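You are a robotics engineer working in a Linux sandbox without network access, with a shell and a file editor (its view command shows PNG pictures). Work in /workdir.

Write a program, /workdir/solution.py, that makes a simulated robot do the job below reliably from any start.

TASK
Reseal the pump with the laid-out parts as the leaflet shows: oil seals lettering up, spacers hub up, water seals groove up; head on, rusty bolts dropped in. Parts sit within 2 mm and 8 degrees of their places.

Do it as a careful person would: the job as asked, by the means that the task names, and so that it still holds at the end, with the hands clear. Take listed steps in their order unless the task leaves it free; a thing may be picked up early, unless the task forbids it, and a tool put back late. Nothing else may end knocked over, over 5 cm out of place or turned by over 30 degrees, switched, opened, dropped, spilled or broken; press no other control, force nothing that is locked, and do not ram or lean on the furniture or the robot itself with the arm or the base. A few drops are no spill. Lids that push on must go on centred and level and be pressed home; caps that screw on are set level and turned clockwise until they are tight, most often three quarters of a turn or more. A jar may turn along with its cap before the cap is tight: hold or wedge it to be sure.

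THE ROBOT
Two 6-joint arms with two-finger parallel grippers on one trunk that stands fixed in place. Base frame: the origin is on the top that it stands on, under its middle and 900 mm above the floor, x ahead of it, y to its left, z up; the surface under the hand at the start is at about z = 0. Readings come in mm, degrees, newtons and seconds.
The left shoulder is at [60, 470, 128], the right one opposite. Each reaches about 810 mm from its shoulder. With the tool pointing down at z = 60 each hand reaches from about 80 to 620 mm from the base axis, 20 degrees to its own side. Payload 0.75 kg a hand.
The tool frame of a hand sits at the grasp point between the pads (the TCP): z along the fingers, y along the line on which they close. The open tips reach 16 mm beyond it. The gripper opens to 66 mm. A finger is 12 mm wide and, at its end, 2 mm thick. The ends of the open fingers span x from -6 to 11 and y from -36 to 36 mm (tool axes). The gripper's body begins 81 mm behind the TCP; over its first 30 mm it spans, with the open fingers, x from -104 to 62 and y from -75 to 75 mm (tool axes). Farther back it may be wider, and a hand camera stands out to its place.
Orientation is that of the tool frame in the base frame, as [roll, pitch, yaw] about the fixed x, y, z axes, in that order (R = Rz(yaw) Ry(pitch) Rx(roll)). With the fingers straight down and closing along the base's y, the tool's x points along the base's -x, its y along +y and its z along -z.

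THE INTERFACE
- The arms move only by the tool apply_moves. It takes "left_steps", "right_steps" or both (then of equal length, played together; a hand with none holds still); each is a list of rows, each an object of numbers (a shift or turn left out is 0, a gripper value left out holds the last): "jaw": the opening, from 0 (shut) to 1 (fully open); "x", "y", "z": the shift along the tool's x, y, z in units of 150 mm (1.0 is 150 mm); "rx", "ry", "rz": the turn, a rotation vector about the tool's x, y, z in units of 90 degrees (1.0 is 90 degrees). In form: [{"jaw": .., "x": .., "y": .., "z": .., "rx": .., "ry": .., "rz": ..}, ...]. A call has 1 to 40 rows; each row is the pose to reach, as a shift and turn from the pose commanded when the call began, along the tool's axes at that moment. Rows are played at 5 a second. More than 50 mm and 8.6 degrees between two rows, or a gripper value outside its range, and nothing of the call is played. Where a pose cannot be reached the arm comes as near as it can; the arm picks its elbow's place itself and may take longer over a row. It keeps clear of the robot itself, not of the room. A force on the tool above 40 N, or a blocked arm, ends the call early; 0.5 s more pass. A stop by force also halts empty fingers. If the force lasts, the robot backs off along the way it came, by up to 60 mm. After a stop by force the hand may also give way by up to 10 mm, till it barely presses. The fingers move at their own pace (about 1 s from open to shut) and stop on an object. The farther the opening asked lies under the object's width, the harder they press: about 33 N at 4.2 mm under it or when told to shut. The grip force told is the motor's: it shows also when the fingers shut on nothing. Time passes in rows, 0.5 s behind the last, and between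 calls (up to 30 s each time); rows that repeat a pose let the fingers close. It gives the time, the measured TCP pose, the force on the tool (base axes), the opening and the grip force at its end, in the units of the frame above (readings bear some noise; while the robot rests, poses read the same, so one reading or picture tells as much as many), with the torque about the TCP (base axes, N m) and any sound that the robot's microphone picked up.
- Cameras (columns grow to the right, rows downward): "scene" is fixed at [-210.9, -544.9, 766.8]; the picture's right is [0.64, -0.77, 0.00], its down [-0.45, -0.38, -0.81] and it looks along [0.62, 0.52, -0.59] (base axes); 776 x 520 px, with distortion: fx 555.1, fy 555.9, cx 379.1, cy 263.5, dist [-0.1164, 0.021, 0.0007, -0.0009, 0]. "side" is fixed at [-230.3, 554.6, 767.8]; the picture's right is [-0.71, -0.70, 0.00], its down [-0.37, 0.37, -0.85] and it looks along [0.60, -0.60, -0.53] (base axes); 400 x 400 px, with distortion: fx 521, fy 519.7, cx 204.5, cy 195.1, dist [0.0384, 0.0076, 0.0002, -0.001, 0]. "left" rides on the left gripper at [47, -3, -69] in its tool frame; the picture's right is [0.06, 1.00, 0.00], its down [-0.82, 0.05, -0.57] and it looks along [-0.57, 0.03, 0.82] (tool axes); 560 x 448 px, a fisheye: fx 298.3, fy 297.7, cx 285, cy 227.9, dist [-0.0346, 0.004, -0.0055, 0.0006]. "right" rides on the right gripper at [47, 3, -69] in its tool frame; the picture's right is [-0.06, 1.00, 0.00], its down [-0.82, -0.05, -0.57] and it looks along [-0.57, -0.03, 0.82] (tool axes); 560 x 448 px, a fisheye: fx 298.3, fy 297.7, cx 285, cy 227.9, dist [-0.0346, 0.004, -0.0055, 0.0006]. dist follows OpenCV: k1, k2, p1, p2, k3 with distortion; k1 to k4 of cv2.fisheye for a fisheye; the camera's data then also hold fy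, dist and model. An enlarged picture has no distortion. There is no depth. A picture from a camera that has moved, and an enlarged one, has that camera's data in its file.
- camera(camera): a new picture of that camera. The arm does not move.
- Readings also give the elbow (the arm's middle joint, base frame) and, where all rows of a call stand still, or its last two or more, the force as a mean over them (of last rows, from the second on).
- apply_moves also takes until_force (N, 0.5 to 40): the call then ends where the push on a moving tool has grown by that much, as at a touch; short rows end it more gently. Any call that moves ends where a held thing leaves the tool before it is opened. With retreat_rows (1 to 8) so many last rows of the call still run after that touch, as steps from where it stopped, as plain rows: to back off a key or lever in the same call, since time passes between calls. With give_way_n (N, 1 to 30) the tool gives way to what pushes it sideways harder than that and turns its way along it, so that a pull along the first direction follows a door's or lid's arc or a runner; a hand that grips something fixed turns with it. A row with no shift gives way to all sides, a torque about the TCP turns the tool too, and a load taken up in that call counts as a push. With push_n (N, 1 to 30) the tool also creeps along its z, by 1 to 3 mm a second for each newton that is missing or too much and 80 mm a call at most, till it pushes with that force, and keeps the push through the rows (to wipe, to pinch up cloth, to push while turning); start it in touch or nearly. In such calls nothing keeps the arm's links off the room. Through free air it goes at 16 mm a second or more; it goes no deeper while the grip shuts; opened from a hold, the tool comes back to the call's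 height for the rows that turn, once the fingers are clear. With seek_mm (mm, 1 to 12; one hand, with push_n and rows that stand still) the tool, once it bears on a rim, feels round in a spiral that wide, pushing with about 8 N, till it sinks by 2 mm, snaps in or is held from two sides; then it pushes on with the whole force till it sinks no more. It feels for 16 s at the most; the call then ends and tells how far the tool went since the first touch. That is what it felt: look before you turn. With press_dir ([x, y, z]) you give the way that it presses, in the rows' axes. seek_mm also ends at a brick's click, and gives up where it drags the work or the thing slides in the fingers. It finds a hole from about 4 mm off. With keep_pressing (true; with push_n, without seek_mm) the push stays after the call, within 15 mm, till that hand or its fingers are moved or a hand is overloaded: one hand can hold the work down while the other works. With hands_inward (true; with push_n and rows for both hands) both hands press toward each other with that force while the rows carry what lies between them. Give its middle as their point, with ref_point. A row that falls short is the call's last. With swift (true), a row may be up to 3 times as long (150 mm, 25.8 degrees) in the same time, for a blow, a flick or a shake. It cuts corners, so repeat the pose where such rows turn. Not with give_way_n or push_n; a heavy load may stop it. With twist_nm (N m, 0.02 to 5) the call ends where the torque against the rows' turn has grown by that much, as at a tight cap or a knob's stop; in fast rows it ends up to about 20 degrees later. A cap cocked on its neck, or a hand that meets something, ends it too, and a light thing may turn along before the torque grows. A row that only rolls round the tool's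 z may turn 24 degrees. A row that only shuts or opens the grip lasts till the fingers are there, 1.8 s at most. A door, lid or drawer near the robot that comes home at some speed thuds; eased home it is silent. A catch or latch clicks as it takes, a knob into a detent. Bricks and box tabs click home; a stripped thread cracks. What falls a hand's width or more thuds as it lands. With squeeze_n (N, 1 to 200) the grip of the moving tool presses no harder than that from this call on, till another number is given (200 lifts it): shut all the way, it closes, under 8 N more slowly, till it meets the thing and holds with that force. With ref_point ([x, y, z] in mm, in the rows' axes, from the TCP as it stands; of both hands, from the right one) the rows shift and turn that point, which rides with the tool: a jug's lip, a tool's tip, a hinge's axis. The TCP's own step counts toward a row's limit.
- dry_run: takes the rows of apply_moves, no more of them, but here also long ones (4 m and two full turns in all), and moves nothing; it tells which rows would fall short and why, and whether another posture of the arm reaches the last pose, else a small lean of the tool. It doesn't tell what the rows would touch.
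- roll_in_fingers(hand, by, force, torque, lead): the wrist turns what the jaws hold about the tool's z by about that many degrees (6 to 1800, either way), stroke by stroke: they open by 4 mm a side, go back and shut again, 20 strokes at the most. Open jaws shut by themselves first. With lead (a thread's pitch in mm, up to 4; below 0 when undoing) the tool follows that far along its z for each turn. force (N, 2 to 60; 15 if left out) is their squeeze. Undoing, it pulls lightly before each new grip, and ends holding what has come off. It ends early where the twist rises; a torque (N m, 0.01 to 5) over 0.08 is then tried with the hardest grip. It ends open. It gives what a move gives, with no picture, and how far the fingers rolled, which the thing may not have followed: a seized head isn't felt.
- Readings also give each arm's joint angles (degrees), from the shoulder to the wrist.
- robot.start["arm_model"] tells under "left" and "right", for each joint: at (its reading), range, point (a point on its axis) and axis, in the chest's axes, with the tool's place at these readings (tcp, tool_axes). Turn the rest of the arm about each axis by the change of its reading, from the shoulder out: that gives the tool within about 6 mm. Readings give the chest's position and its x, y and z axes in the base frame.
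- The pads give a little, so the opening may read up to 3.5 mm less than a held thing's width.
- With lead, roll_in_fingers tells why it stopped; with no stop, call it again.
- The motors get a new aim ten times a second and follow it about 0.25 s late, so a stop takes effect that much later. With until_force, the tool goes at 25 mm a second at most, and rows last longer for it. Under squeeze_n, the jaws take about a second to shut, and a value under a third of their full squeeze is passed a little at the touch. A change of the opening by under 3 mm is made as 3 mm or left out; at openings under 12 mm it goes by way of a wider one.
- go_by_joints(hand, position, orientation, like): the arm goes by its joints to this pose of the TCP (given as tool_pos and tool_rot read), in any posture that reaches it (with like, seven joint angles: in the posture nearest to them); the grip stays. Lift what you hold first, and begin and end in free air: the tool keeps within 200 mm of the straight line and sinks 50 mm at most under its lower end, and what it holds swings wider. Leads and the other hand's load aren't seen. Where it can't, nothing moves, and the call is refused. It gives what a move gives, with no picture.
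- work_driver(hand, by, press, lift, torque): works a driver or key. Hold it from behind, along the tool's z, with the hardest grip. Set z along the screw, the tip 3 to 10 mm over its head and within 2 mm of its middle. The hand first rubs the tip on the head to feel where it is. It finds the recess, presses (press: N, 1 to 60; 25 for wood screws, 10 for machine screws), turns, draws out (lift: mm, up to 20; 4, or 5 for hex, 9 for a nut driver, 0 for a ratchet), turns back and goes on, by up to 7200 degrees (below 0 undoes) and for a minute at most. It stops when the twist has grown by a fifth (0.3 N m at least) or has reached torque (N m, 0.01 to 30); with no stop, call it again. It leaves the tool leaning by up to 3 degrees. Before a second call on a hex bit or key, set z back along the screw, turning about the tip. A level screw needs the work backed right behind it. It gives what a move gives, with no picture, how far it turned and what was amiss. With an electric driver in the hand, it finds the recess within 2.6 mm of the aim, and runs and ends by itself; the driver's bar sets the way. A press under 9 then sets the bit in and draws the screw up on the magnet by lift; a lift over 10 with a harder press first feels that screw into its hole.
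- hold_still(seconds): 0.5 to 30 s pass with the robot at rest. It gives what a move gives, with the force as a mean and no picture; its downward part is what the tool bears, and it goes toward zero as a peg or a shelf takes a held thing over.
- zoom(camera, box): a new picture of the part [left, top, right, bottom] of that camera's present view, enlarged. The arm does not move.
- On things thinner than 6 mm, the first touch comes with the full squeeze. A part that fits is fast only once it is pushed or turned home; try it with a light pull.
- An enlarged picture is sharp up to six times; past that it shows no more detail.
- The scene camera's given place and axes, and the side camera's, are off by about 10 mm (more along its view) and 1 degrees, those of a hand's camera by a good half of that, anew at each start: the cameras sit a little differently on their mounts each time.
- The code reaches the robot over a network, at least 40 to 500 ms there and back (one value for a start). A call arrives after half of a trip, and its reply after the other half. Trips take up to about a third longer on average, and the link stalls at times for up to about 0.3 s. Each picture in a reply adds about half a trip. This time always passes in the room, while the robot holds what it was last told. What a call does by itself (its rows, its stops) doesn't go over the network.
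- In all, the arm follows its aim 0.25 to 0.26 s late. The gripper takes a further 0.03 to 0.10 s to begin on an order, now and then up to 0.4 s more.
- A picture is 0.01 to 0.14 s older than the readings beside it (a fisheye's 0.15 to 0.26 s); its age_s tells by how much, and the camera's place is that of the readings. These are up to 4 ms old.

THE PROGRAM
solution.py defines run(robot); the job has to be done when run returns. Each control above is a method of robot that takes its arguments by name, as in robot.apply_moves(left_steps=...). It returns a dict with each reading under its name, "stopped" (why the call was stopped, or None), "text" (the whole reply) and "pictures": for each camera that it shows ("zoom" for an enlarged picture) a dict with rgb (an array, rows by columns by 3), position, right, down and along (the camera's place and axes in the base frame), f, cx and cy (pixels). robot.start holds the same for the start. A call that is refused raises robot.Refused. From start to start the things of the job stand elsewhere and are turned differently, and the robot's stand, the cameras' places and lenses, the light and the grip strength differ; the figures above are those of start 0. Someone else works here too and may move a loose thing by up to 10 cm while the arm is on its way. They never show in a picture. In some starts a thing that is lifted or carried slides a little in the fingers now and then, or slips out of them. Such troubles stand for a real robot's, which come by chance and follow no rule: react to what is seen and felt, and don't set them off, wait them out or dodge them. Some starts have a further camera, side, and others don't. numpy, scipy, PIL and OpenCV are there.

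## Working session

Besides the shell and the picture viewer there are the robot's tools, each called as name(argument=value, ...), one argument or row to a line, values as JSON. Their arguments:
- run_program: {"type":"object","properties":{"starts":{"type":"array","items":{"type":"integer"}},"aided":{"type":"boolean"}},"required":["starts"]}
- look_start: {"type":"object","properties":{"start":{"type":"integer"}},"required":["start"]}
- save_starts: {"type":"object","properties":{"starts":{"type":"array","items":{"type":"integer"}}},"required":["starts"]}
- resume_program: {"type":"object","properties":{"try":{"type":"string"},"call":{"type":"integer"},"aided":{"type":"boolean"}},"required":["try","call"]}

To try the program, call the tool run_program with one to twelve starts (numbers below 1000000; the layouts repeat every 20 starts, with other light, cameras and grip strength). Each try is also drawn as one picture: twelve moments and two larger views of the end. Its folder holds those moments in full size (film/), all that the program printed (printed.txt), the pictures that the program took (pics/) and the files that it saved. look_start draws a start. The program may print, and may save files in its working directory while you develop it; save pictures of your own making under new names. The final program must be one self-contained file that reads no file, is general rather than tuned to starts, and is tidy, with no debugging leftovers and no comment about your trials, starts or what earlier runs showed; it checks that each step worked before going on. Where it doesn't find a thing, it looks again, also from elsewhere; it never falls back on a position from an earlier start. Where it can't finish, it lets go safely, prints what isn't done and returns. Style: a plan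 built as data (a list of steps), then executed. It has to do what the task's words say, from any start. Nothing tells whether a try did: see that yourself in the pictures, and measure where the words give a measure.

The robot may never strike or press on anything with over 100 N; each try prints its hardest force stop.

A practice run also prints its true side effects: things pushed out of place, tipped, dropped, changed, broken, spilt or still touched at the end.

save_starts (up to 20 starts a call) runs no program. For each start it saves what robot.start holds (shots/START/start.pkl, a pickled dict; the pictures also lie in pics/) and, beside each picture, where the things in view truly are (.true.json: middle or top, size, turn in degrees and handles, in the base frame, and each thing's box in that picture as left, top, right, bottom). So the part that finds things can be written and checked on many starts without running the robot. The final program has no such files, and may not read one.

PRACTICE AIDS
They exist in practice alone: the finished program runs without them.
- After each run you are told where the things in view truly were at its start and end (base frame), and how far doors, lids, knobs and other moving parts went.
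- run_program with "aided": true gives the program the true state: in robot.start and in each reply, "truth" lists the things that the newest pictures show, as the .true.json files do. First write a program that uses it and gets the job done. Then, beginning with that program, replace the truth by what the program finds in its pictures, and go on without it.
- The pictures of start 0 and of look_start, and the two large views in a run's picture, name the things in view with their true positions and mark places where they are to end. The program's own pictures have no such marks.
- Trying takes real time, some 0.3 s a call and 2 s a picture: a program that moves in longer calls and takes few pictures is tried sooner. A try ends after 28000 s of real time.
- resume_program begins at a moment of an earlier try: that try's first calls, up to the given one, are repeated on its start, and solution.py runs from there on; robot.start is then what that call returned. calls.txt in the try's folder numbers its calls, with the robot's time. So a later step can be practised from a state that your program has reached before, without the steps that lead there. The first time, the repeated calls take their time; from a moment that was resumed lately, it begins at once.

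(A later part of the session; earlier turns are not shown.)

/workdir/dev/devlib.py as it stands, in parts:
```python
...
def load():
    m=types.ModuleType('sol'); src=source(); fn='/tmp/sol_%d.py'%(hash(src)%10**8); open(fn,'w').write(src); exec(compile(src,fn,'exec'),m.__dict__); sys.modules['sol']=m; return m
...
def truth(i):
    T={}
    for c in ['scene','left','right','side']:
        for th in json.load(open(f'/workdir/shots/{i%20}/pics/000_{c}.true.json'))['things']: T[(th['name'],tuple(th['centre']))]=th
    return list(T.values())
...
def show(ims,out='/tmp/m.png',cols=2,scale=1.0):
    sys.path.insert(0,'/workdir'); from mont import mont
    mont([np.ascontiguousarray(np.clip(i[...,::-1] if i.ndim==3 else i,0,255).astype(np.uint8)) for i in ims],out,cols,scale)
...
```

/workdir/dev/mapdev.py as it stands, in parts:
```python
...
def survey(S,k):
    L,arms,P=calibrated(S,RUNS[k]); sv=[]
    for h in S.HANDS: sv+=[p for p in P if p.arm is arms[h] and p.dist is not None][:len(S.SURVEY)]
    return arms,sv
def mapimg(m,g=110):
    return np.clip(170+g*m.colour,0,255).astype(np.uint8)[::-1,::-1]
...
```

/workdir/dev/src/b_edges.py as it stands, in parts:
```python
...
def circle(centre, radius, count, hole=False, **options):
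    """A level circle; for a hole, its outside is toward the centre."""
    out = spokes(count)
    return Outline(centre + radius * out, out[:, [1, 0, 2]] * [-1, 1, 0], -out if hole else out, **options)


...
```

```bash
cd /workdir; cat dev/src/h_handle.py dev/src/i_rings.py dev/src/z_plan.py dev/devlib.py dev/exp7.py dev/pics.py
```

```text
# ---------------------------------------------------------------- picking up and putting down

# For each shape: the width at which it is held, the fingertips' level on it, and the squeeze.
# A water seal is too soft for a squeeze: the fingers are set to its width.
GRIPS = {"oil seal": (20.0, 0.0, 12), "spacer": (18.5, 4.2, 15), "water seal": (20.25, 0.0, None), "bolt": (10.0, 0.0, 25)}
FITTING_LEANS = {"ring": range(-20, 11, 5), "bolt": (-45, -40, -35)}
CARRYING_LEANS = range(-40, 11, 5)


def grasp_pose(part, yaw, lean):
    """The tool's pose for taking a part, with the lower corner of the fingertips at their level."""
    rot, sine = attitude(yaw, lean), math.sin(math.radians(lean))
    if part.kind == "bolt":
        return pose_at(part.pose.p, TIP + (-3 * sine, 0, -5 + 3.3 * abs(sine)), rot)
    shift = 4.8 * np.clip(-sine / 0.57, -1, 1)
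    level = GRIPS[shape_of(part.kind)][1] + (6 - abs(shift)) * abs(sine)
    return pose_at(part.pose.p + level * UP, TIP + shift * EX, rot)


def load_points(part):
    """The lowest points of a held part, in the tool's frame."""
    return part.hold(np.outer((0, -BOLT_LENGTH), UP) if part.kind == "bolt" else 13 * spokes(4))


class Handler(Workcell):
    """Takes rings and bolts from the bench and moves them on it."""

    def best_grasp(self, part, arms, leans, clearance=None):
        """Cost, arm, yaw and lean of the best way to take a part; None if there is none."""
        clearance = clearance or Clearance(self.bench, GRIPS[shape_of(part.kind)][0] + 9, part)
        yaws = range(-180, 180, 10)
        if part.kind == "bolt":
            yaws = [heading(-part.pose.rot[:, 2]) + back for back in (0, 180)[:1 + (leans is CARRYING_LEANS)]]
        options = []
        for arm in arms:
            for yaw in yaws:
                for lean in leans:
                    pose = grasp_pose(part, yaw, lean)
                    cost = arm.strain(arm.joints(pose)) + 0.15 * abs(lean) * (part.kind != "bolt")
                    if cost < math.inf:
                        options.append((cost + clearance.cost(pose), arm, yaw, lean))
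        return cheapest(options)

    def relocate(self, part, picture):
        """Find a part on the bench anew in a close picture."""
        shape = shape_of(part.kind)
        fit = see_bolt(picture, part.pose, 6) if shape == "bolt" else see_ring(picture, shape, part.pose, 6)
        note("relocate", part.kind, fit.pose.p, fit.pose.p - part.pose.p, angle_between(fit.pose.rot[:, 2], UP), fit.share)
        if fit.share < 0.45:
            raise Lost("the %s is not where it lay" % part.kind)
        part.pose = fit.pose

    def pick(self, part, arm, yaw, lean):
        width, level, _ = GRIPS[shape_of(part.kind)]
        goal = grasp_pose(part, yaw, lean)
        back = goal.rot @ unit(arm.mount.p - TIP)
        self.go(arm, goal.shifted(min(22 / back[2], 36) * back), width + 16)
        self.relocate(part, arm.zoom(part.middle, 30 if part.kind == "bolt" else 21))
        if part.kind == "bolt":
            yaw += wrap(2 * (heading(part.pose.rot[:, 2]) - yaw)) / 2
        goal = grasp_pose(part, yaw, lean)
        arm.follow([(arm.above(goal, 11), 12, True)], width + 9)
        arm.align(TIP, goal(TIP), 1.0, 6)
        arm.lower(TIP, goal(TIP)[2] - 1.2 * (level == 0))
        note("down", arm.true_pose()(TIP) - goal(TIP), yaw, lean)
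        self.take(part, arm)

    def take(self, part, arm):
        """Close the fingers on a part that is between them, and lift it."""
        width, _, squeeze = GRIPS[shape_of(part.kind)]
        if squeeze:
            arm.grip(0, squeeze_n=squeeze)
        else:
            for _ in range(4):
                arm.grip(width - 0.25, squeeze_n=200)
                if abs(arm.jaw - width) < 0.3:
                    break
                arm.grip(width + 4)
        part.hold = arm.true_pose().inv() @ part.pose
        part.hold.p[1] = 0
        arm.move(arm.true_pose().shifted(5 * UP), arm.true_pose().shifted(OPT.get("lift", 20) * UP), pace=5)
        self.check_hold(part, arm, arm.zoom(arm.true_pose()(part.hold.p), 19))

    def check_hold(self, part, arm, picture):
        """Measure how a part sits in the fingers."""
        shape = shape_of(part.kind)
        fit = see_held_bolt(picture, part.hold) if shape == "bolt" else see_held_ring(picture, shape, part.hold)
        hold = picture.tool.inv() @ fit.pose
        note("hold", part.kind, hold.p, hold.p - part.hold.p, angle_between(hold.rot[:, 2], part.hold.rot[:, 2]), fit.share, "jaw", arm.jaw)
        if arm.jaw < GRIPS[shape][0] - 4 or fit.share < 0.3:
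            raise Lost("the %s is not in the fingers" % part.kind)
        part.hold = hold

    def free_spot(self, part, arm):
        """The pose on the bench to which an arm can bring the part it holds and where the left hand takes it well."""
        room, clearance = self.bench.room(), Clearance(self.bench, GRIPS[shape_of(part.kind)][0] + 9)
        lean = math.degrees(math.asin(np.clip(part.hold.rot[0, 2], -1, 1)))
        spots = [vec(x, y, self.level) for x in range(140, 500, 12) for y in range(-60, 440, 12)]
        spots = [spot for spot in spots if self.bench.under(room, spot) > 20]
        options = []
        for spot in spots:
            reach = radial(spot - self.left.kin.shoulder)
            cost = 0.2 * max(0, abs(reach - 400) - 80) + 1.0 * max(0, 38 - self.bench.under(room, spot))
            yaw = heading(spot - arm.kin.shoulder)
            rot = swing(attitude(yaw, lean) @ part.hold.rot[:, 2], UP) @ attitude(yaw, lean)
            pose = pose_at(spot, part.hold.p, rot)
            cost += 0.5 * arm.strain(arm.joints(pose)) + 0.01 * radial(spot - arm.true_pose().p)
            if cost < math.inf:
                options.append((cost + clearance.cost(pose), pose))
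        best = cheapest(options)
        if best is None:
            raise Failed("there is no free spot for the %s" % part.kind)
        return best[1]

    def put_down(self, part, arm):
        goal = self.free_spot(part, arm)
        self.go(arm, goal.shifted(12 * UP), load=load_points(part))
        arm.lower(TIP, goal(TIP)[2] - 1.5)
        part.pose, part.hold = Pose((arm.true_pose() @ part.hold).p, (goal @ part.hold).rot), None
        note("put down", part.pose.p, (goal(TIP) - arm.true_pose()(TIP)))
        arm.grip(arm.jaw + 10, squeeze_n=200)
        arm.move(arm.true_pose().shifted(20 * UP), pace=8)

    def fetch(self, part):
        """Get a part into the left hand, held as it has to be for fitting."""
        leans = FITTING_LEANS["bolt" if part.kind == "bolt" else "ring"]
        for moves in range(4):
            direct = self.best_grasp(part, [self.left], leans)
            carry = self.best_grasp(part, self.arms, CARRYING_LEANS)
            note("fetch", part.kind, part.pose.p, direct and (direct[0],) + direct[2:], carry and (carry[0], carry[1].hand) + carry[2:])
            if direct and (carry is None or direct[0] < carry[0] + 15 + 10 * moves):
                return self.pick(part, *direct[1:])
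            if carry is None:
                break
            self.pick(part, *carry[1:])
            self.put_down(part, carry[1])
        raise Failed("no hand can take the %s" % part.kind)
# ---------------------------------------------------------------- fitting the rings

SEATS = {"oil seal": 0.0, "spacer": 4.6, "water seal": 12.7}  # above the pump's top
THICKNESS = {"oil seal": 4.6, "spacer": 8.1, "water seal": 5.3}
HOOK = [(2, 2.2, 1), (-1.2, -0.3, 1), (-1.2, -1.8, 0.5), (-0.8, -4, 0.1), (0, -7, 0)]  # ahead, up, share of the tilt


class RingFitter(Handler):
    """Threads rings on the plungers."""

    def thread(self, part, index):
        """Hook the bore of a tilted ring over the plunger, level it, and let go."""
        arm, shape, ahead = self.left, shape_of(part.kind), -self.pump.rot[:, 1]
        radius = TUBES[shape][0, 0, 1, 0]
        depth = self.plungers[index, 2] - self.pump.p[2] - SEATS[shape]
        tilt = float(np.clip(4.0 * depth, 6, 22))

        def ring_at(forward, up, share):
            rot = attitude(heading(ahead), math.degrees(math.asin(part.hold.rot[0, 2])))
            rot = turn(np.cross(UP, ahead) * tilt * share) @ swing(rot @ part.hold.rot[:, 2], UP) @ rot
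            return pose_at(self.plungers[index] + forward * ahead + up * UP, part.hold.p, rot)

        self.go(arm, ring_at(radius + 5, 16, 0.5), load=load_points(part))
        picture = arm.zoom([self.plungers[index], arm.true_pose()(part.hold.p)], 15)
        self.check_hold(part, arm, picture)
        fit = see_plunger(picture, self.plungers[index], min(depth, 10))
        note("plunger", index, fit.pose.p - self.plungers[index], fit.share, fit.deviation[:3])
        if fit.share > 0.3:
            self.plungers[index] = fit.pose.p
        scale = tilt / 22
        path = [ring_at(forward * scale, max(up * (scale if up < 0 else 1), -depth - 0.5), share) for forward, up, share in HOOK]
        arm.move(ring_at(2 * scale, 12, 1), ring_at(2 * scale, 8, 1), pace=6)
        arm.align(part.hold.p, path[0](part.hold.p), 0.6, 6)
        arm.move(*path[:OPT.get("hook", {}).get(shape, 5)], pace=1.5)
        note("hooked", arm.true_pose()(part.hold.p) - self.plungers[index])
        arm.zoom(self.plungers[index], 17)
        arm.grip(arm.jaw + 6, squeeze_n=200)
        part.hold = None
        arm.move(arm.true_pose().shifted(10 * UP), pace=5)

    def height_on_plunger(self, shape, index):
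        """How far a ring stands above its seat."""
        arm, top = self.left, self.plungers[index]
        seat = self.pump.p[2] + SEATS[shape]
        rot = attitude(heading(-self.pump.rot[:, 1]), -12)
        middle = np.r_[top[:2], (seat + top[2]) / 2]
        arm.move(pose_at(middle, TIP + 36 * unit(TIP - arm.mount.p), rot), jaw=40, pace=12)
        picture = arm.zoom(middle, 22)
        fit = see_threaded_ring(picture, shape, top, seat)
        plunger = see_plunger(picture, top, 0)
        note("on plunger", shape, index, fit.pose.p - np.r_[top[:2], seat], angle_between(fit.pose.rot[:, 2], UP), fit.share, "top", plunger.pose.p - top, plunger.share)
        return fit.pose.p[2] - seat

    def press(self, shape, index, force):
        """Push a ring down with a fingertip on each side of the plunger."""
        arm, top = self.left, self.plungers[index]
        rot = attitude(heading(-self.pump.rot[:, 1]))
        face = np.r_[top[:2], self.pump.p[2] + SEATS[shape] + THICKNESS[shape]]
        above = top + (THICKNESS[shape] + 4) * UP
        arm.move(pose_at(above + 6 * UP, TIP, rot), pose_at(above + 3 * UP, TIP, rot), jaw=15, pace=10)
        arm.align(TIP, above, 0.6, 6)
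        arm.move(pose_at(face - UP, TIP, rot), pace=2)
        note("pressed", 0, arm.true_pose()(TIP) - face, arm.jaw, arm.reading["left_ft_force"])
        for push in range(5, force + 1, 5):
            if arm.true_pose()(TIP)[2] < face[2] + 0.3 and push > 5:
                break
            arm.load = -push
            arm.move(pose_at(face - UP, TIP, rot), pace=2, rest=3)
            note("pressed", push, arm.true_pose()(TIP) - face, arm.reading["left_ft_force"])
        arm.load = 0
        arm.move(pose_at(above, TIP, rot), pace=4)

    def fit_ring(self, part, index):
        shape = shape_of(part.kind)
        self.fetch(part)
        self.thread(part, index)
        part.pose, part.fitted = Pose(np.r_[self.plungers[index, :2], self.pump.p[2] + SEATS[shape]], LEVEL), True
        for _ in range(2):
            if self.height_on_plunger(shape, index) < 0.9:
                return
            self.press(shape, index, 20)
        self.height_on_plunger(shape, index)
# ---------------------------------------------------------------- the plan

class Mechanic(RingFitter):
    pass


PLAN = ([(Mechanic.fit_ring, "oil seal", index) for index in range(3)]
        + [(Mechanic.fit_ring, kind, index) for index, kind in enumerate(SPACERS)]
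        + [(Mechanic.fit_ring, "water seal", index) for index in range(3)])
import sys, pickle, time, os, glob, types, builtins, json
import numpy as np
np.set_printoptions(suppress=True,linewidth=200,precision=2)
def source(): return '\n\n'.join(open(f).read().rstrip()+'\n' for f in sorted(glob.glob('/workdir/dev/src/*.py')))
def load():
    m=types.ModuleType('sol'); src=source(); fn='/tmp/sol_%d.py'%(hash(src)%10**8); open(fn,'w').write(src); exec(compile(src,fn,'exec'),m.__dict__); sys.modules['sol']=m; return m
class Proxy:
    """logs every call to log.pkl (a stream)"""
    def __init__(s,robot):
        s._r=robot; s.start=robot.start; s.Refused=robot.Refused; s._f=open('log.pkl','wb'); s.n=0; s._dump(('start',{},robot.start)); s.out=open('out.txt','w')
    def _dump(s,e):
        import cv2
        n,k,r=e; r=dict(r)
        if r.get('pictures'): r['pictures']={c:dict(p,rgb=cv2.imencode('.png',p['rgb'],[cv2.IMWRITE_PNG_COMPRESSION,1])[1]) for c,p in r['pictures'].items()}
        pickle.dump((n,k,r),s._f); s._f.flush()
    def say(s,*a): builtins.print('[%d]'%s.n,*a,file=s.out,flush=True)
    def __getattr__(s,name):
        def f(**k):
            t=time.time(); r=getattr(s._r,name)(**k); s.n+=1; s._dump((name,k,dict(r,real=time.time()-t)))
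            if r.get('stopped'): s.say('STOPPED',r['stopped'])
            return r
        return f
def readlog(run):
    import cv2
    f=open(f'/workdir/runs/{run}/log.pkl','rb'); L=[]
    while True:
        try: L.append(pickle.load(f))
        except Exception: break
    return L
def dec(r):
    import cv2
    r=dict(r)
    if r.get('pictures'): r['pictures']={c:dict(p,rgb=cv2.imdecode(p['rgb'],1)) for c,p in r['pictures'].items()}
    return r
class Fake:
    def __init__(s,L): s.start=dec(L[0][2]); s.Refused=Exception
def rebuild(S,run,upto=None):
    """arms and pictures of a logged run (pictures carry .n, the call number)"""
    L=readlog(run); rb=Fake(L); arms={h:S.Arm(rb,h) for h in S.HANDS}; P=[]
    for n,(name,k,r) in enumerate(L[:upto]):
        if n==0: continue
        if 'left_tool_pos' in r:
            for a in arms.values(): a.note(r)
        if name in('camera','zoom') and k['camera'] in arms:
            p=S.Picture(list(dec(r)['pictures'].values())[0],arms[k['camera']]); p.n=n; P.append(p)
    return L,arms,P
def truth(i):
    T={}
    for c in ['scene','left','right','side']:
        for th in json.load(open(f'/workdir/shots/{i%20}/pics/000_{c}.true.json'))['things']: T[(th['name'],tuple(th['centre']))]=th
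    return list(T.values())
def calibrated(S,run,upto=None):
    """rebuild + calibration from the first 20 survey pictures, cached"""
    L,arms,P=rebuild(S,run,upto); f=f'/workdir/runs/{run}/cal.pkl'
    if not os.path.exists(f):
        sv=[]
        for h in S.HANDS: sv+=[p for p in P if p.arm is arms[h] and p.dist is not None][:len(S.SURVEY)]
        X=S.calibrate(list(arms.values()),sv); savecal(arms.values(),f,X)
    loadcal(S,arms.values(),f)
    for p in P: p.locate()
    for a in arms.values():
        own=[p for p in P if p.arm is a and p.dist is not None][:len(S.SURVEY)]
        if len(own)==len(S.SURVEY): a.open_view=S.open_view(own)
    return L,arms,P
def savecal(arms,f,X=None):
    pickle.dump(dict({a.hand:(a.offset,a.mount.p,a.mount.rot,a.given_mount.p,a.given_mount.rot,a.given_bias) for a in arms},X=X),open(f,'wb'))
def loadcal(S,arms,f):
    C=pickle.load(open(f,'rb'))
    for a in arms:
        c=C[a.hand]; a.offset=c[0]; a.mount=S.Pose(c[1],c[2]); a.given_mount=S.Pose(c[3],c[4]); a.given_bias=c[5]
    return C.get('X')
def show(ims,out='/tmp/m.png',cols=2,scale=1.0):
    sys.path.insert(0,'/workdir'); from mont import mont
    mont([np.ascontiguousarray(np.clip(i[...,::-1] if i.ndim==3 else i,0,255).astype(np.uint8)) for i in ims],out,cols,scale)
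def gam(im,g=0.55): return (255*(np.clip(im,0,255)/255.)**g).astype(np.uint8)
def draw(p,outs,g=0.55,im=None,col=(0,255,0),sc=1):
    import cv2
    if im is None:
        im=gam(p.rgb,g).copy()
        if sc!=1: im=cv2.resize(im,None,fx=sc,fy=sc,interpolation=cv2.INTER_CUBIC)
    for o in (outs if isinstance(outs,list) else [outs]):
        for u,v in zip(p.project(o.points),o.visible):
            if v and np.abs(u).max()<3000: cv2.circle(im,tuple(np.int32(((u+0.5)*sc-0.5)*8).tolist()),8,col,-1,cv2.LINE_AA,3)
    return im
def commands(S,L,hand):
    """commanded pose after each call, None where unknown"""
    from scipy.spatial.transform import Rotation
    out=[]; c=None
    for name,k,r in L:
        if name=='go_by_joints' and k['hand']==hand: c=S.Pose(k['position'],Rotation.from_euler('xyz',k['orientation'],degrees=True).as_matrix())
        if name=='apply_moves' and hand+'_steps' in k and c is not None:
            w=k[hand+'_steps'][-1]; c=c@S.Pose(150*np.array([w[a] for a in 'xyz']),S.turn(90*np.array([w['r'+a] for a in 'xyz'])))
            if r['stopped'] or 'out of reach' in r['text']: c=None
        out.append(c)
    return out
def fmt(a):
    if isinstance(a,(float,np.floating)): return '%.2f'%a
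    if isinstance(a,(list,tuple)): return '['+' '.join(map(fmt,a))+']'
    return str(a)
def begin(S,robot):
    r=Proxy(robot); S.note=lambda *a: r.say(*map(fmt,a)); return r
def checkpoint(w,r,tag):
    for a in w.arms: a.robot=None
    pickle.dump(w,open('ck_%s.pkl'%tag,'wb'))
    for a in w.arms: a.robot=r
    r.say('CHECKPOINT',tag)
def restore(S,r,run,tag):
    w=pickle.load(open(f'/workdir/runs/{run}/ck_{tag}.pkl','rb'))
    for a in w.arms: a.robot=r
    savecal(w.arms,'cal.pkl')
    return w
def which():
    import re
    return int(re.search(r'start(\d+)',os.getcwd())[1])
import sys; sys.path.insert(0,'/workdir/dev')
from devlib import *
S=load(); S.OPT={}
from sol import *
note=lambda *a: S.note(*a)
VAR={'short':[(2,2.2,22),(-1.0,-0.3,22),(-0.8,-1.5,11),(-0.4,-2,2)],
 'hinge':[(2.5,3.5,30),(2.2,0.9,30),(-2,0.7,30),(-2,-0.5,15),(-1.5,-1.8,0)],
 'over':[(2.5,3.5,26),(2.2,0.6,26),(-2,0.4,26),(-2,-0.8,10),(-1.5,-1.8,-5),(-0.5,-2.3,-2)]}
def look(w,shape,index):
    arm,top=w.left,w.plungers[index]; seat=w.pump.p[2]
    rot=attitude(heading(-w.pump.rot[:,1]),-5); middle=np.r_[top[:2],(seat+top[2])/2]
    arm.move(pose_at(middle,TIP+38*unit(TIP-arm.mount.p),rot),jaw=40,pace=12)
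    pic=arm.zoom(middle,22); f=see_threaded_ring(pic,shape,top,seat); g=see_plunger(pic,w.pump,index,0)
    return f,g
def trial(w,part,index,var):
    arm,shape,ahead=w.left,shape_of(part.kind),-w.pump.rot[:,1]
    def ring_at(forward,up,tilt):
        rot=attitude(heading(ahead),math.degrees(math.asin(part.hold.rot[0,2])))
        rot=turn(np.cross(UP,ahead)*tilt)@swing(rot@part.hold.rot[:,2],UP)@rot
        return pose_at(w.plungers[index]+forward*ahead+up*UP,part.hold.p,rot)
    w.go(arm,ring_at(15,16,11),load=load_points(part))
    pic=arm.zoom([w.plungers[index],arm.true_pose()(part.hold.p)],15); w.check_hold(part,arm,pic)
    f=see_plunger(pic,w.pump,index,0); w.plungers[index]=top=f.pose.p; z0=w.pump.inv()(top)[2]
    path=[ring_at(*v) for v in VAR[var]]; T=VAR[var][0][2]
    arm.move(ring_at(2,13,T),ring_at(2,9,T),pace=6); arm.align(part.hold.p,path[0](part.hold.p),0.6,6); arm.move(*path,pace=1.5)
    end=arm.true_pose()(part.hold.p)-top
    pic=arm.zoom(top,17); f=see_held_ring(pic,shape,part.hold); ax=f.pose.rot[:,2]; pre=(math.degrees(ax@ahead),f.share,f.pose.p-top)
    arm.grip(arm.jaw+6,squeeze_n=200); part.hold=None; arm.move(arm.true_pose().shifted(10*UP),pace=5)
    f,g=look(w,shape,index); z=f.pose.p[2]-w.pump.p[2]; ax=f.pose.rot[:,2]
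    note('RESULT',shape[:3],var,'OK  ' if z<2 else 'HANG','end',end,'z0',z0,'pre',pre,'ring',z,'tilt',angle_between(ax,UP),int(heading(ax)),f.share,'plunger',w.pump.inv()(g.pose.p)[2] if z<2 else '-')
    part.pose=f.pose
    if z<2: rot=attitude(heading(ahead)); part.pose=Pose(f.pose.p,LEVEL); S.OPT['lift']=32
    else:
        yaw=min((heading(ax),heading(-ax)),key=lambda y:abs(wrap(y+50))); rot=swing(UP,ax)@attitude(yaw,0)
        if angle_between(ax,UP)>15: rot=swing(UP,unit(ax+UP))@attitude(yaw,0)
    base=part.pose.p; goal=pose_at(base-0.5*UP,TIP+0.6*EY,rot)
    arm.move(goal.shifted(28*UP),goal.shifted(10*UP),jaw=28,pace=10); arm.align(TIP,goal(TIP),0.5,6); arm.lower(TIP,goal(TIP)[2])
    w.take(part,arm); S.OPT['lift']=20; w.put_down(part,arm)
def run(robot):
    r=begin(S,robot); w=S.Mechanic(r)
    try: w.take_stock()
    finally: savecal(w.arms,'cal.pkl')
    checkpoint(w,r,0)
    for kind,count in (('oil seal',9),('water seal',9)):
        for i in range(count):
            part=min([p for p in w.parts if p.kind==kind],key=lambda p:S.radial(p.middle-w.pump.p))
            var=list(VAR)[(i+which())%3]
            try: w.fetch(part); trial(w,part,1+(i//3)%2,var)
            except S.Lost as e:
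                note('RESULT lost',e); w.left.grip(40,squeeze_n=200); part.hold=None
                if S.radial(part.pose.p-w.pump.p)<60: return
import sys; sys.path.insert(0,'/workdir/dev')
from devlib import *
import cv2
run=sys.argv[1]; L=readlog(run); sel=sys.argv[2] if len(sys.argv)>2 else '0-9999'
cols=int(sys.argv[3]) if len(sys.argv)>3 else 5; sc=float(sys.argv[4]) if len(sys.argv)>4 else 0.6
ns=[]
for s in sel.split(','):
    a=s.split('-'); ns+=range(int(a[0]),min(int(a[-1])+1,len(L)))
ims=[]
for n in ns:
    if L[n][2].get('pictures') and n:
        im=gam(list(dec(L[n][2])['pictures'].values())[0]['rgb']).copy()
        im=cv2.copyMakeBorder(im,0,max(0,560-im.shape[0]),0,max(0,560-im.shape[1]),0)[:560,:560].copy()
        cv2.putText(im,str(n),(8,34),0,1.2,(0,80,255),3); ims.append(im)
show(ims,'/tmp/m.png',cols,sc)
```

View /workdir/start0/pics/000_scene.png

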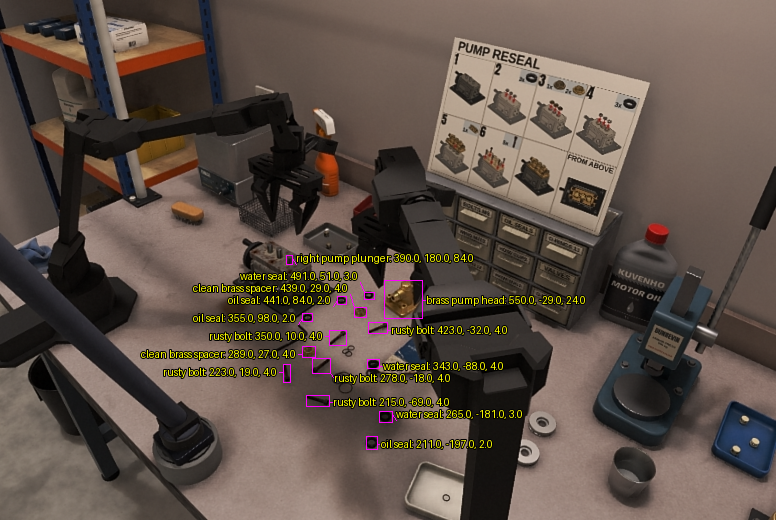

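```bash
cd /workdir; grep -h "RESULT\|hold water" runs/024_start12/out.txt runs/024_start16/out.txt runs/024_start17/out.txt | grep -i "wat" | cut -c1-260; cat dev/exp4.py; cat dev/exp4b.py
```

```text
[96] hold water seal [ 1.19  0.73 17.09] [-1.66  0.73  0.89] 2.13 0.72 jaw 20.10
[98] hold water seal [ 0.9   0.84 17.52] [-0.29  0.11  0.43] 0.79 0.78 jaw 20.10
[105] RESULT wat short HANG end [ 0.35  0.7  -1.4 ] z0 21.08 pre [-1.11 0.71 [ 0.31  0.68 -1.91]] ring 18.51 tilt 40.19 86 0.80 plunger -
[119] hold water seal [ 0.43  0.82 17.61] [-2.41  0.82  1.04] 15.23 0.50 jaw 20.50
[134] hold water seal [ 0.17  0.62 17.53] [-2.13  0.62  1.52] 3.05 0.90 jaw 20.10
[136] hold water seal [ 0.15  0.6  17.62] [-0.02 -0.01  0.09] 0.34 0.80 jaw 20.10
[145] RESULT wat hinge OK   end [ 0.67  2.57 -1.33] z0 20.43 pre [-11.40 0.80 [ 0.69  2.09 -0.68]] ring 0.26 tilt 0.23 -54 0.10 plunger 20.82
[152] hold water seal [ 2.92 -0.32 15.39] [ 0.47 -0.32  0.23] 4.01 0.05 jaw 20.10
[152] RESULT lost the water seal is not in the fingers
[340] hold water seal [ 5.22 -0.13 18.49] [ 0.5  -0.13 -0.09] 3.18 0.07 jaw 23.90
[340] RESULT lost the water seal is not in the fingers
[349] hold water seal [ 3.13  0.39 18.4 ] [-1.18  0.39  1.43] 2.50 0.85 jaw 20.20
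[351] hold water seal [ 3.29  0.39 18.23] [ 0.17  0.   -0.17] 0.38 0.83 jaw 20.20
[360] RESULT wat over HANG end [ 0.35  0.25 -1.7 ] z0 14.35 pre [-3.96 0.68 [ 0.51  0.54 -0.52]] ring 12.96 tilt 16.76 100 0.79 plunger -
[371] hold water seal [ 2.36  0.49 15.87] [-0.    0.49  0.04] 0.65 0.81 jaw 20.50
[389] hold water seal [ 6.82 -0.14 22.38] [ 0.68 -0.14 -0.17] 8.20 0.08 jaw 24.70
[389] RESULT lost the water seal is not in the fingers
[399] hold water seal [ 4.16  0.41 18.7 ] [-1.21  0.41  1.36] 2.31 0.95 jaw 20.20
[401] hold water seal [ 4.09  0.38 18.93] [-0.08 -0.03  0.22] 0.11 0.83 jaw 20.20
[410] RESULT wat hinge HANG end [ 0.3   0.62 -0.87] z0 17.35 pre [2.31 0.47 [0.25 1.41 0.35]] ring 16.11 tilt 46.75 87 0.88 plunger -
[419] hold water seal [ 2.51  0.49 15.67] [-0.13  0.49 -0.46] 2.52 0.82 jaw 20.50
[433] hold water seal [ 2.48  0.41 19.14] [-0.97  0.41  2.04] 3.13 0.86 jaw 20.20
[435] hold water seal [ 2.32  0.4  19.47] [-0.16 -0.01  0.33] 0.46 0.82 jaw 20.20
[442] RESULT wat over HANG end [-0.02  1.11 -2.79] z0 17.19 pre [-10.51 0.74 [-0.06  1.71  0.41]] ring 16.27 tilt 32.61 88 0.79 plunger -
[459] hold water seal [ 2.69  0.01 15.38] [ 0.19  0.01 -0.26] 1.00 0.16 jaw 24.60
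[459] RESULT lost the water seal is not in the fingers
[342] hold water seal [ 1.38  0.52 18.33] [-1.11  0.52  0.87] 2.16 0.76 jaw 20.00
[344] hold water seal [ 0.87  0.65 18.95] [-0.51  0.13  0.63] 1.39 0.82 jaw 20.00
[352] RESULT wat over HANG end [ 0.19  2.73 -2.18] z0 21.92 pre [-6.71 0.77 [ 0.35  2.03 -2.44]] ring 19.11 tilt 1.16 158 0.11 plunger -
[358] hold water seal [ 3.37  0.01 16.4 ] [-0.08  0.01 -0.02] 1.89 0.05 jaw 20.00
[358] RESULT lost the water seal is not in the fingers
import sys; sys.path.insert(0,'/workdir/dev')
from exp3 import *
def grasp_for(L,H):
    best=None
    for flip in (0,180):
        for lean in range(-42,1,3):
            for dy in (-15,-8,0,8,15):
                for roll in (-10,-5,0,5,10):
                    rot=H.rot@S.rot_z(flip)@S.turn((roll,0,0))@attitude(dy,lean); g=pose_at(H(vec(0,0,38)),PAD,rot); q=L.joints(g)
                    if L.margin(q)<3: continue
                    cost=max(0,75-q[2])+0.3*abs(lean)+0.5*abs(dy)+0.9*abs(roll)
                    if best is None or cost<best[0]: best=(cost,g,q,(flip,lean,dy,roll))
    return best[1:]
def run(robot):
    r=Proxy(robot); arms=[S.Arm(r,h) for h in S.HANDS]; L,R=arms; st=which(robot)
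    loadcal(S,arms,f'/workdir/runs/006_start{st}/cal.pkl'); savecal(arms,'cal.pkl')
    L.take_command(); R.take_command(); S.park(R); T=truth(st); d=unit(PAD-L.mount.p)
    t=[t for t in T if 'head' in t['name']][0]; c=vec(*t['centre']); c[2]=0; x0=vec(c[0],c[1],t['yaw']-90)
    def grab(x0):
        H=Pose((x0[0],x0[1],0),S.rot_z(x0[2]+90)); c=H.p; out=S.heading(c-L.kin.shoulder)
        for lean in (0,-10,-20,-30):
            v=pose_at(c+24*UP,PAD+d*80,attitude(out,lean))
            if L.margin(L.joints(v))>10 and L.joints(v)[2]>50: break
        L.travel(v,130,jaw=66); p=L.zoom([c+24*UP],85); x0=x0.copy()
        sh,sc=S.best_shift(p,head_outline(x0),c+24*UP,20,2); x0[:2]+=sh[:2]
        f=S.Fit([p],lambda x,p:head_outline(x),x0,[3,3,3]); r.say('head',f.x,f.share,sc)
        H=Pose((f.x[0],f.x[1],0),S.rot_z(f.x[2]+90)); goal,q,how=grasp_for(L,H); r.say('grasp',how,q)
        L.travel(Pose(goal.p-30*goal.rot[:,2],goal.rot),90,jaw=42); L.move(goal,pace=6); L.grip(0,squeeze_n=200)
        r.say('held',L.jaw,H.inv()(L.true_pose()(PAD))); L.look(); return f.x,L.true_pose().inv()@H
    for variant in ('run1','run2','joints','fast'):
        x0,h=grab(x0); q0=L.q.copy(); W=11.
        def cmd(q,lead):
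            J=L.kin.jacobian(q,S.TIP)[2]*57.3/1000
            return L.kin.forward(q+L.droop(q)[0]+vec(*lead[:6])+lead[6]*W*J/vec(1,3.6,4,1.0,1.5,1))
        def level(q):
            q=q.copy(); a=L.kin.forward(q0).rot
            for _ in range(3):
                J=L.kin.jacobian(q,S.TIP)[3:,3:]; q[3:]+=np.linalg.solve(J,S.turn_of(a@L.kin.forward(q).rot.T))
            return q
        rate={'run1':1.0,'run2':2.0,'fast':3.0,'joints':2}[variant]; rows=[]; q=q0.copy()
        if variant.startswith('run'):
            J=L.kin.jacobian(q,S.TIP)[2]
            for k in range(int(2/rate)):
                q[1]-=rate; q[2]+=rate*J[1]/J[2]; q=level(q); rows.append(cmd(q,(0,-0.9,0.3,0,0,0,0)))
        n=int(14/rate)
        for k in range(n):
            q[1]-=rate; q=level(q); rows.append(cmd(q,(0,-1.4,-0.3,0,0,0,1)))
        if variant=='joints':
            from scipy.spatial.transform import Rotation
            pose=rows[-1]; L.note(r.go_by_joints(hand='left',position=pose.p.tolist(),orientation=Rotation.from_matrix(pose.rot).as_euler('xyz',degrees=True).tolist(),like=L.reading['left_joint angles'])); L.command=pose
            if L.reading['stopped']: L.take_command()
        else: L.play(rows,[None]*len(rows))
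        r.say('RESULT',variant,'dq',L.q-q0,'err',L.q-q,'F',L.reading['left_ft_force'],'head',(L.true_pose()@h).p); L.look()
        z=(L.true_pose()@h).p[2]; rows=[]; q1=L.q.copy(); n=int(abs(q1[1]-q0[1])/1.5)+2
        for k in range(1,n+1): rows.append(cmd(level(q1+(q0-q1)*k/n),(0,1.2,0,0,0,0,1)))
        rows+=[cmd(q0,(0,0.5,0,0,0,0,.5)),cmd(q0,(0,0.5,0,0,0,0,0))]; L.play(rows,[None]*len(rows)); L.grip(45); e=(L.true_pose()@h); r.say('back',e.p); x0[:2]=e.p[:2]
        g=L.true_pose(); L.move(Pose(g.p-40*g.rot[:,2],g.rot),pace=12)
import sys; sys.path.insert(0,'/workdir/dev')
from exp3 import *
def grasp_for(L,H):
    best=None
    for flip in (0,180):
        for lean in range(-42,1,3):
            for dy in (-15,-8,0,8,15):
                for roll in (-10,-5,0,5,10):
                    rot=H.rot@S.rot_z(flip)@S.turn((roll,0,0))@attitude(dy,lean); g=pose_at(H(vec(0,0,38)),PAD,rot); q=L.joints(g)
                    if L.margin(q)<3: continue
                    cost=max(0,75-q[2])+0.3*abs(lean)+0.5*abs(dy)+0.9*abs(roll)
                    if best is None or cost<best[0]: best=(cost,g,q,(flip,lean,dy,roll))
    return best[1:]
def run(robot):
    r=Proxy(robot); arms=[S.Arm(r,h) for h in S.HANDS]; L,R=arms; st=which(robot)
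    loadcal(S,arms,f'/workdir/runs/006_start{st}/cal.pkl'); savecal(arms,'cal.pkl')
    L.take_command(); R.take_command(); S.park(R); T=truth(st); d=unit(PAD-L.mount.p)
    t=[t for t in T if 'head' in t['name']][0]; c=vec(*t['centre']); c[2]=0; x0=vec(c[0],c[1],t['yaw']-90)
    def grab(x0):
        H=Pose((x0[0],x0[1],0),S.rot_z(x0[2]+90)); c=H.p; out=S.heading(c-L.kin.shoulder)
        for lean in (0,-10,-20,-30):
            v=pose_at(c+24*UP,PAD+d*80,attitude(out,lean))
            if L.margin(L.joints(v))>10 and L.joints(v)[2]>50: break
        L.travel(v,130,jaw=66); p=L.zoom([c+24*UP],85); x0=x0.copy()
        sh,sc=S.best_shift(p,head_outline(x0),c+24*UP,20,2); x0[:2]+=sh[:2]
        f=S.Fit([p],lambda x,p:head_outline(x),x0,[3,3,3]); r.say('head',f.x,f.share,sc)
        H=Pose((f.x[0],f.x[1],0),S.rot_z(f.x[2]+90)); goal,q,how=grasp_for(L,H); r.say('grasp',how,q)
        L.travel(Pose(goal.p-30*goal.rot[:,2],goal.rot),90,jaw=42); L.move(goal,pace=6); L.grip(0,squeeze_n=200)
        r.say('held',L.jaw,H.inv()(L.true_pose()(PAD))); L.look(); return f.x,L.true_pose().inv()@H
    x0,h=grab(x0); g=L.true_pose()
    for dx in (-70,-140,-210,-270):
        L.move(g.shifted(vec(dx,-10,0)),pace=10); q0=L.q.copy(); c=L.q+L.droop(L.q)[0]
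        r.say('=== reach %.0f'%norm((L.true_pose()(PAD)-L.kin.shoulder)[:2]),q0)
        def step(d,n=2):
            nonlocal c
            c=c+vec(*d,0,0,0); st=L.play([L.kin.forward(c)]*n,[None]*n)
            r.say(d,'q',(L.q-q0)[1:5],'extra',(c-L.q-L.droop(L.q)[0])[1:5],'F',L.reading['left_ft_force'],'z %.0f'%(L.true_pose()@h).p[2]); return st
        step((0,-2,-0.9))
        for i in range(10):
            if step((0,-.5,0)) or L.q[1]-q0[1]<-2: break
```

```bash
cd /workdir; cat dev/mapdev.py; cat dev/t_map.py; cat > /tmp/h.py <<'E'
import sys; sys.path.insert(0,'/workdir/dev')
from devlib import *
for i in range(20):
    T=truth(i); h=[t for t in T if 'head' in t['name']][0]; c=np.array(h['centre'])
    p=[t for t in T if 'plunger' in t['name']]
    print(i,c,'yaw',round(h['yaw']),'L %.0f R %.0f'%(np.hypot(c[0]-60,c[1]-470),np.hypot(c[0]-60,c[1]+470)),sorted(set(t['centre'][1] for t in p)))
print(set(t['name'] for i in range(20) for t in truth(i)))
E
python /tmp/h.py
```

```text
import sys; sys.path.insert(0,'/workdir/dev')
from devlib import *
import cv2
RUNS={0:'006_start0',1:'006_start1',8:'006_start8',14:'006_start14'}
for k in (2,3,4,5,6,7,9,10): RUNS[k]='020_start%d'%k
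for k in (11,12,13,15,16,17,18,19): RUNS[k]="021_start%d"%k
def survey(S,k):
    L,arms,P=calibrated(S,RUNS[k]); sv=[]
    for h in S.HANDS: sv+=[p for p in P if p.arm is arms[h] and p.dist is not None][:len(S.SURVEY)]
    return arms,sv
def mapimg(m,g=110):
    return np.clip(170+g*m.colour,0,255).astype(np.uint8)[::-1,::-1]
if __name__=='__main__':
    S=load()
    for k in map(int,sys.argv[1:]):
        t=time.time(); arms,sv=survey(S,k); print(k,time.time()-t,[a.offset for a in arms.values()])
import sys; sys.path.insert(0,'/workdir/dev')
from mapdev import *
S=load()
for k in (map(int,sys.argv[1:]) if sys.argv[1:] else sorted(RUNS)):
    arms,sv=survey(S,k); t=time.time(); m=S.Map(sv); T=truth(k)
    def tag(p,key):
        c=[(S.norm(np.array(t['centre'][:2])-p[:2]),t) for t in T if key in t['name']]
        if not c: return '?'
        d,t=min(c,key=lambda x:x[0]); return '%.0f'%d if d<8 else 'X(%d,%d)'%tuple(p[:2])
    print('==',k,'head',m.head(),[(t['centre'],t['yaw']) for t in T if 'head' in t['name']],'pump',m.pump())
    print(' seals',' '.join('%.2f:%s'%(s,tag(p,'seal')) for p,s in m.seals()[:10]))
    print(' spac ',' '.join('%.2f:%s'%(s,tag(p,'spacer')) for p,s in m.spacers()[:6]))
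    print(' bolts',' '.join('%.2f:%s'%(s,tag(p,'bolt')) for p,s,w in m.bolts()[:8]),'%.1fs'%(time.time()-t))
0 [550. -29.  24.] yaw -9 L 699 R 659 [180.0]
1 [561.  75.  24.] yaw 42 L 638 R 740 [180.0]
2 [544. -20.  24.] yaw -31 L 689 R 661 [180.0]
3 [482.  50.  24.] yaw 30 L 595 R 670 [180.0]
4 [490.  40.  24.] yaw 0 L 608 R 667 []
5 [541. -42.  24.] yaw 173 L 702 R 644 [180.0]
6 [548.  14.  24.] yaw -80 L 668 R 687 [210.0]
7 [543.  47.  24.] yaw 80 L 642 R 708 [180.0]
8 [509. 113.  24.] yaw 2 L 574 R 736 []
9 [561.  59.  24.] yaw -170 L 648 R 729 [210.0]
10 [527. -82.  24.] yaw -2 L 723 R 607 [160.0]
11 [562.   4.  24.] yaw 79 L 685 R 690 [210.0]
12 [518. 149.  24.] yaw 105 L 559 R 770 [280.0]
13 [554.  87.  24.] yaw 64 L 625 R 745 [230.0]
14 [543. 186.  24.] yaw -174 L 560 R 815 [310.0]
15 [534.  11.  24.] yaw -4 L 660 R 675 [180.0]
16 [567. -40.  24.] yaw 170 L 719 R 665 [210.0]
17 [564.  78.  24.] yaw 115 L 638 R 745 [230.0]
18 [569. 146.  24.] yaw -1 L 603 R 799 [230.0]
19 [554.  92.  24.] yaw -4 L 622 R 748 [210.0]
{'rusty bolt', 'right pump plunger', 'brass pump head', 'clean brass spacer', 'scuffed brass spacer', 'middle pump plunger', 'large o-ring', 'oil seal', 'torn carton flap', 'water seal'}
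```

```bash
cd /workdir; cat > /tmp/h2.py <<'E'
import sys; sys.path.insert(0,'/workdir/dev')
from mapdev import *
S=load(); ims=[]
for k in (0,1,10,11,14,16):
    arms,sv=survey(S,k); m=S.Map(sv); im=np.ascontiguousarray(mapimg(m))
    def px(p): return (int(m.dark.shape[1]-1-(p[1]-m.low[1])),int(m.dark.shape[0]-1-(p[0]-m.low[0])))
    cv2.circle(im,px((60,470)),480,(255,0,0),1); cv2.circle(im,px((60,-470)),660,(0,0,255),1)
    cv2.putText(im,str(k),(10,30),0,1,(255,0,0),2); ims.append(im)
show(ims,'/tmp/m.png',2,0.9)
E
python /tmp/h2.py
```

```text
(no output)
```

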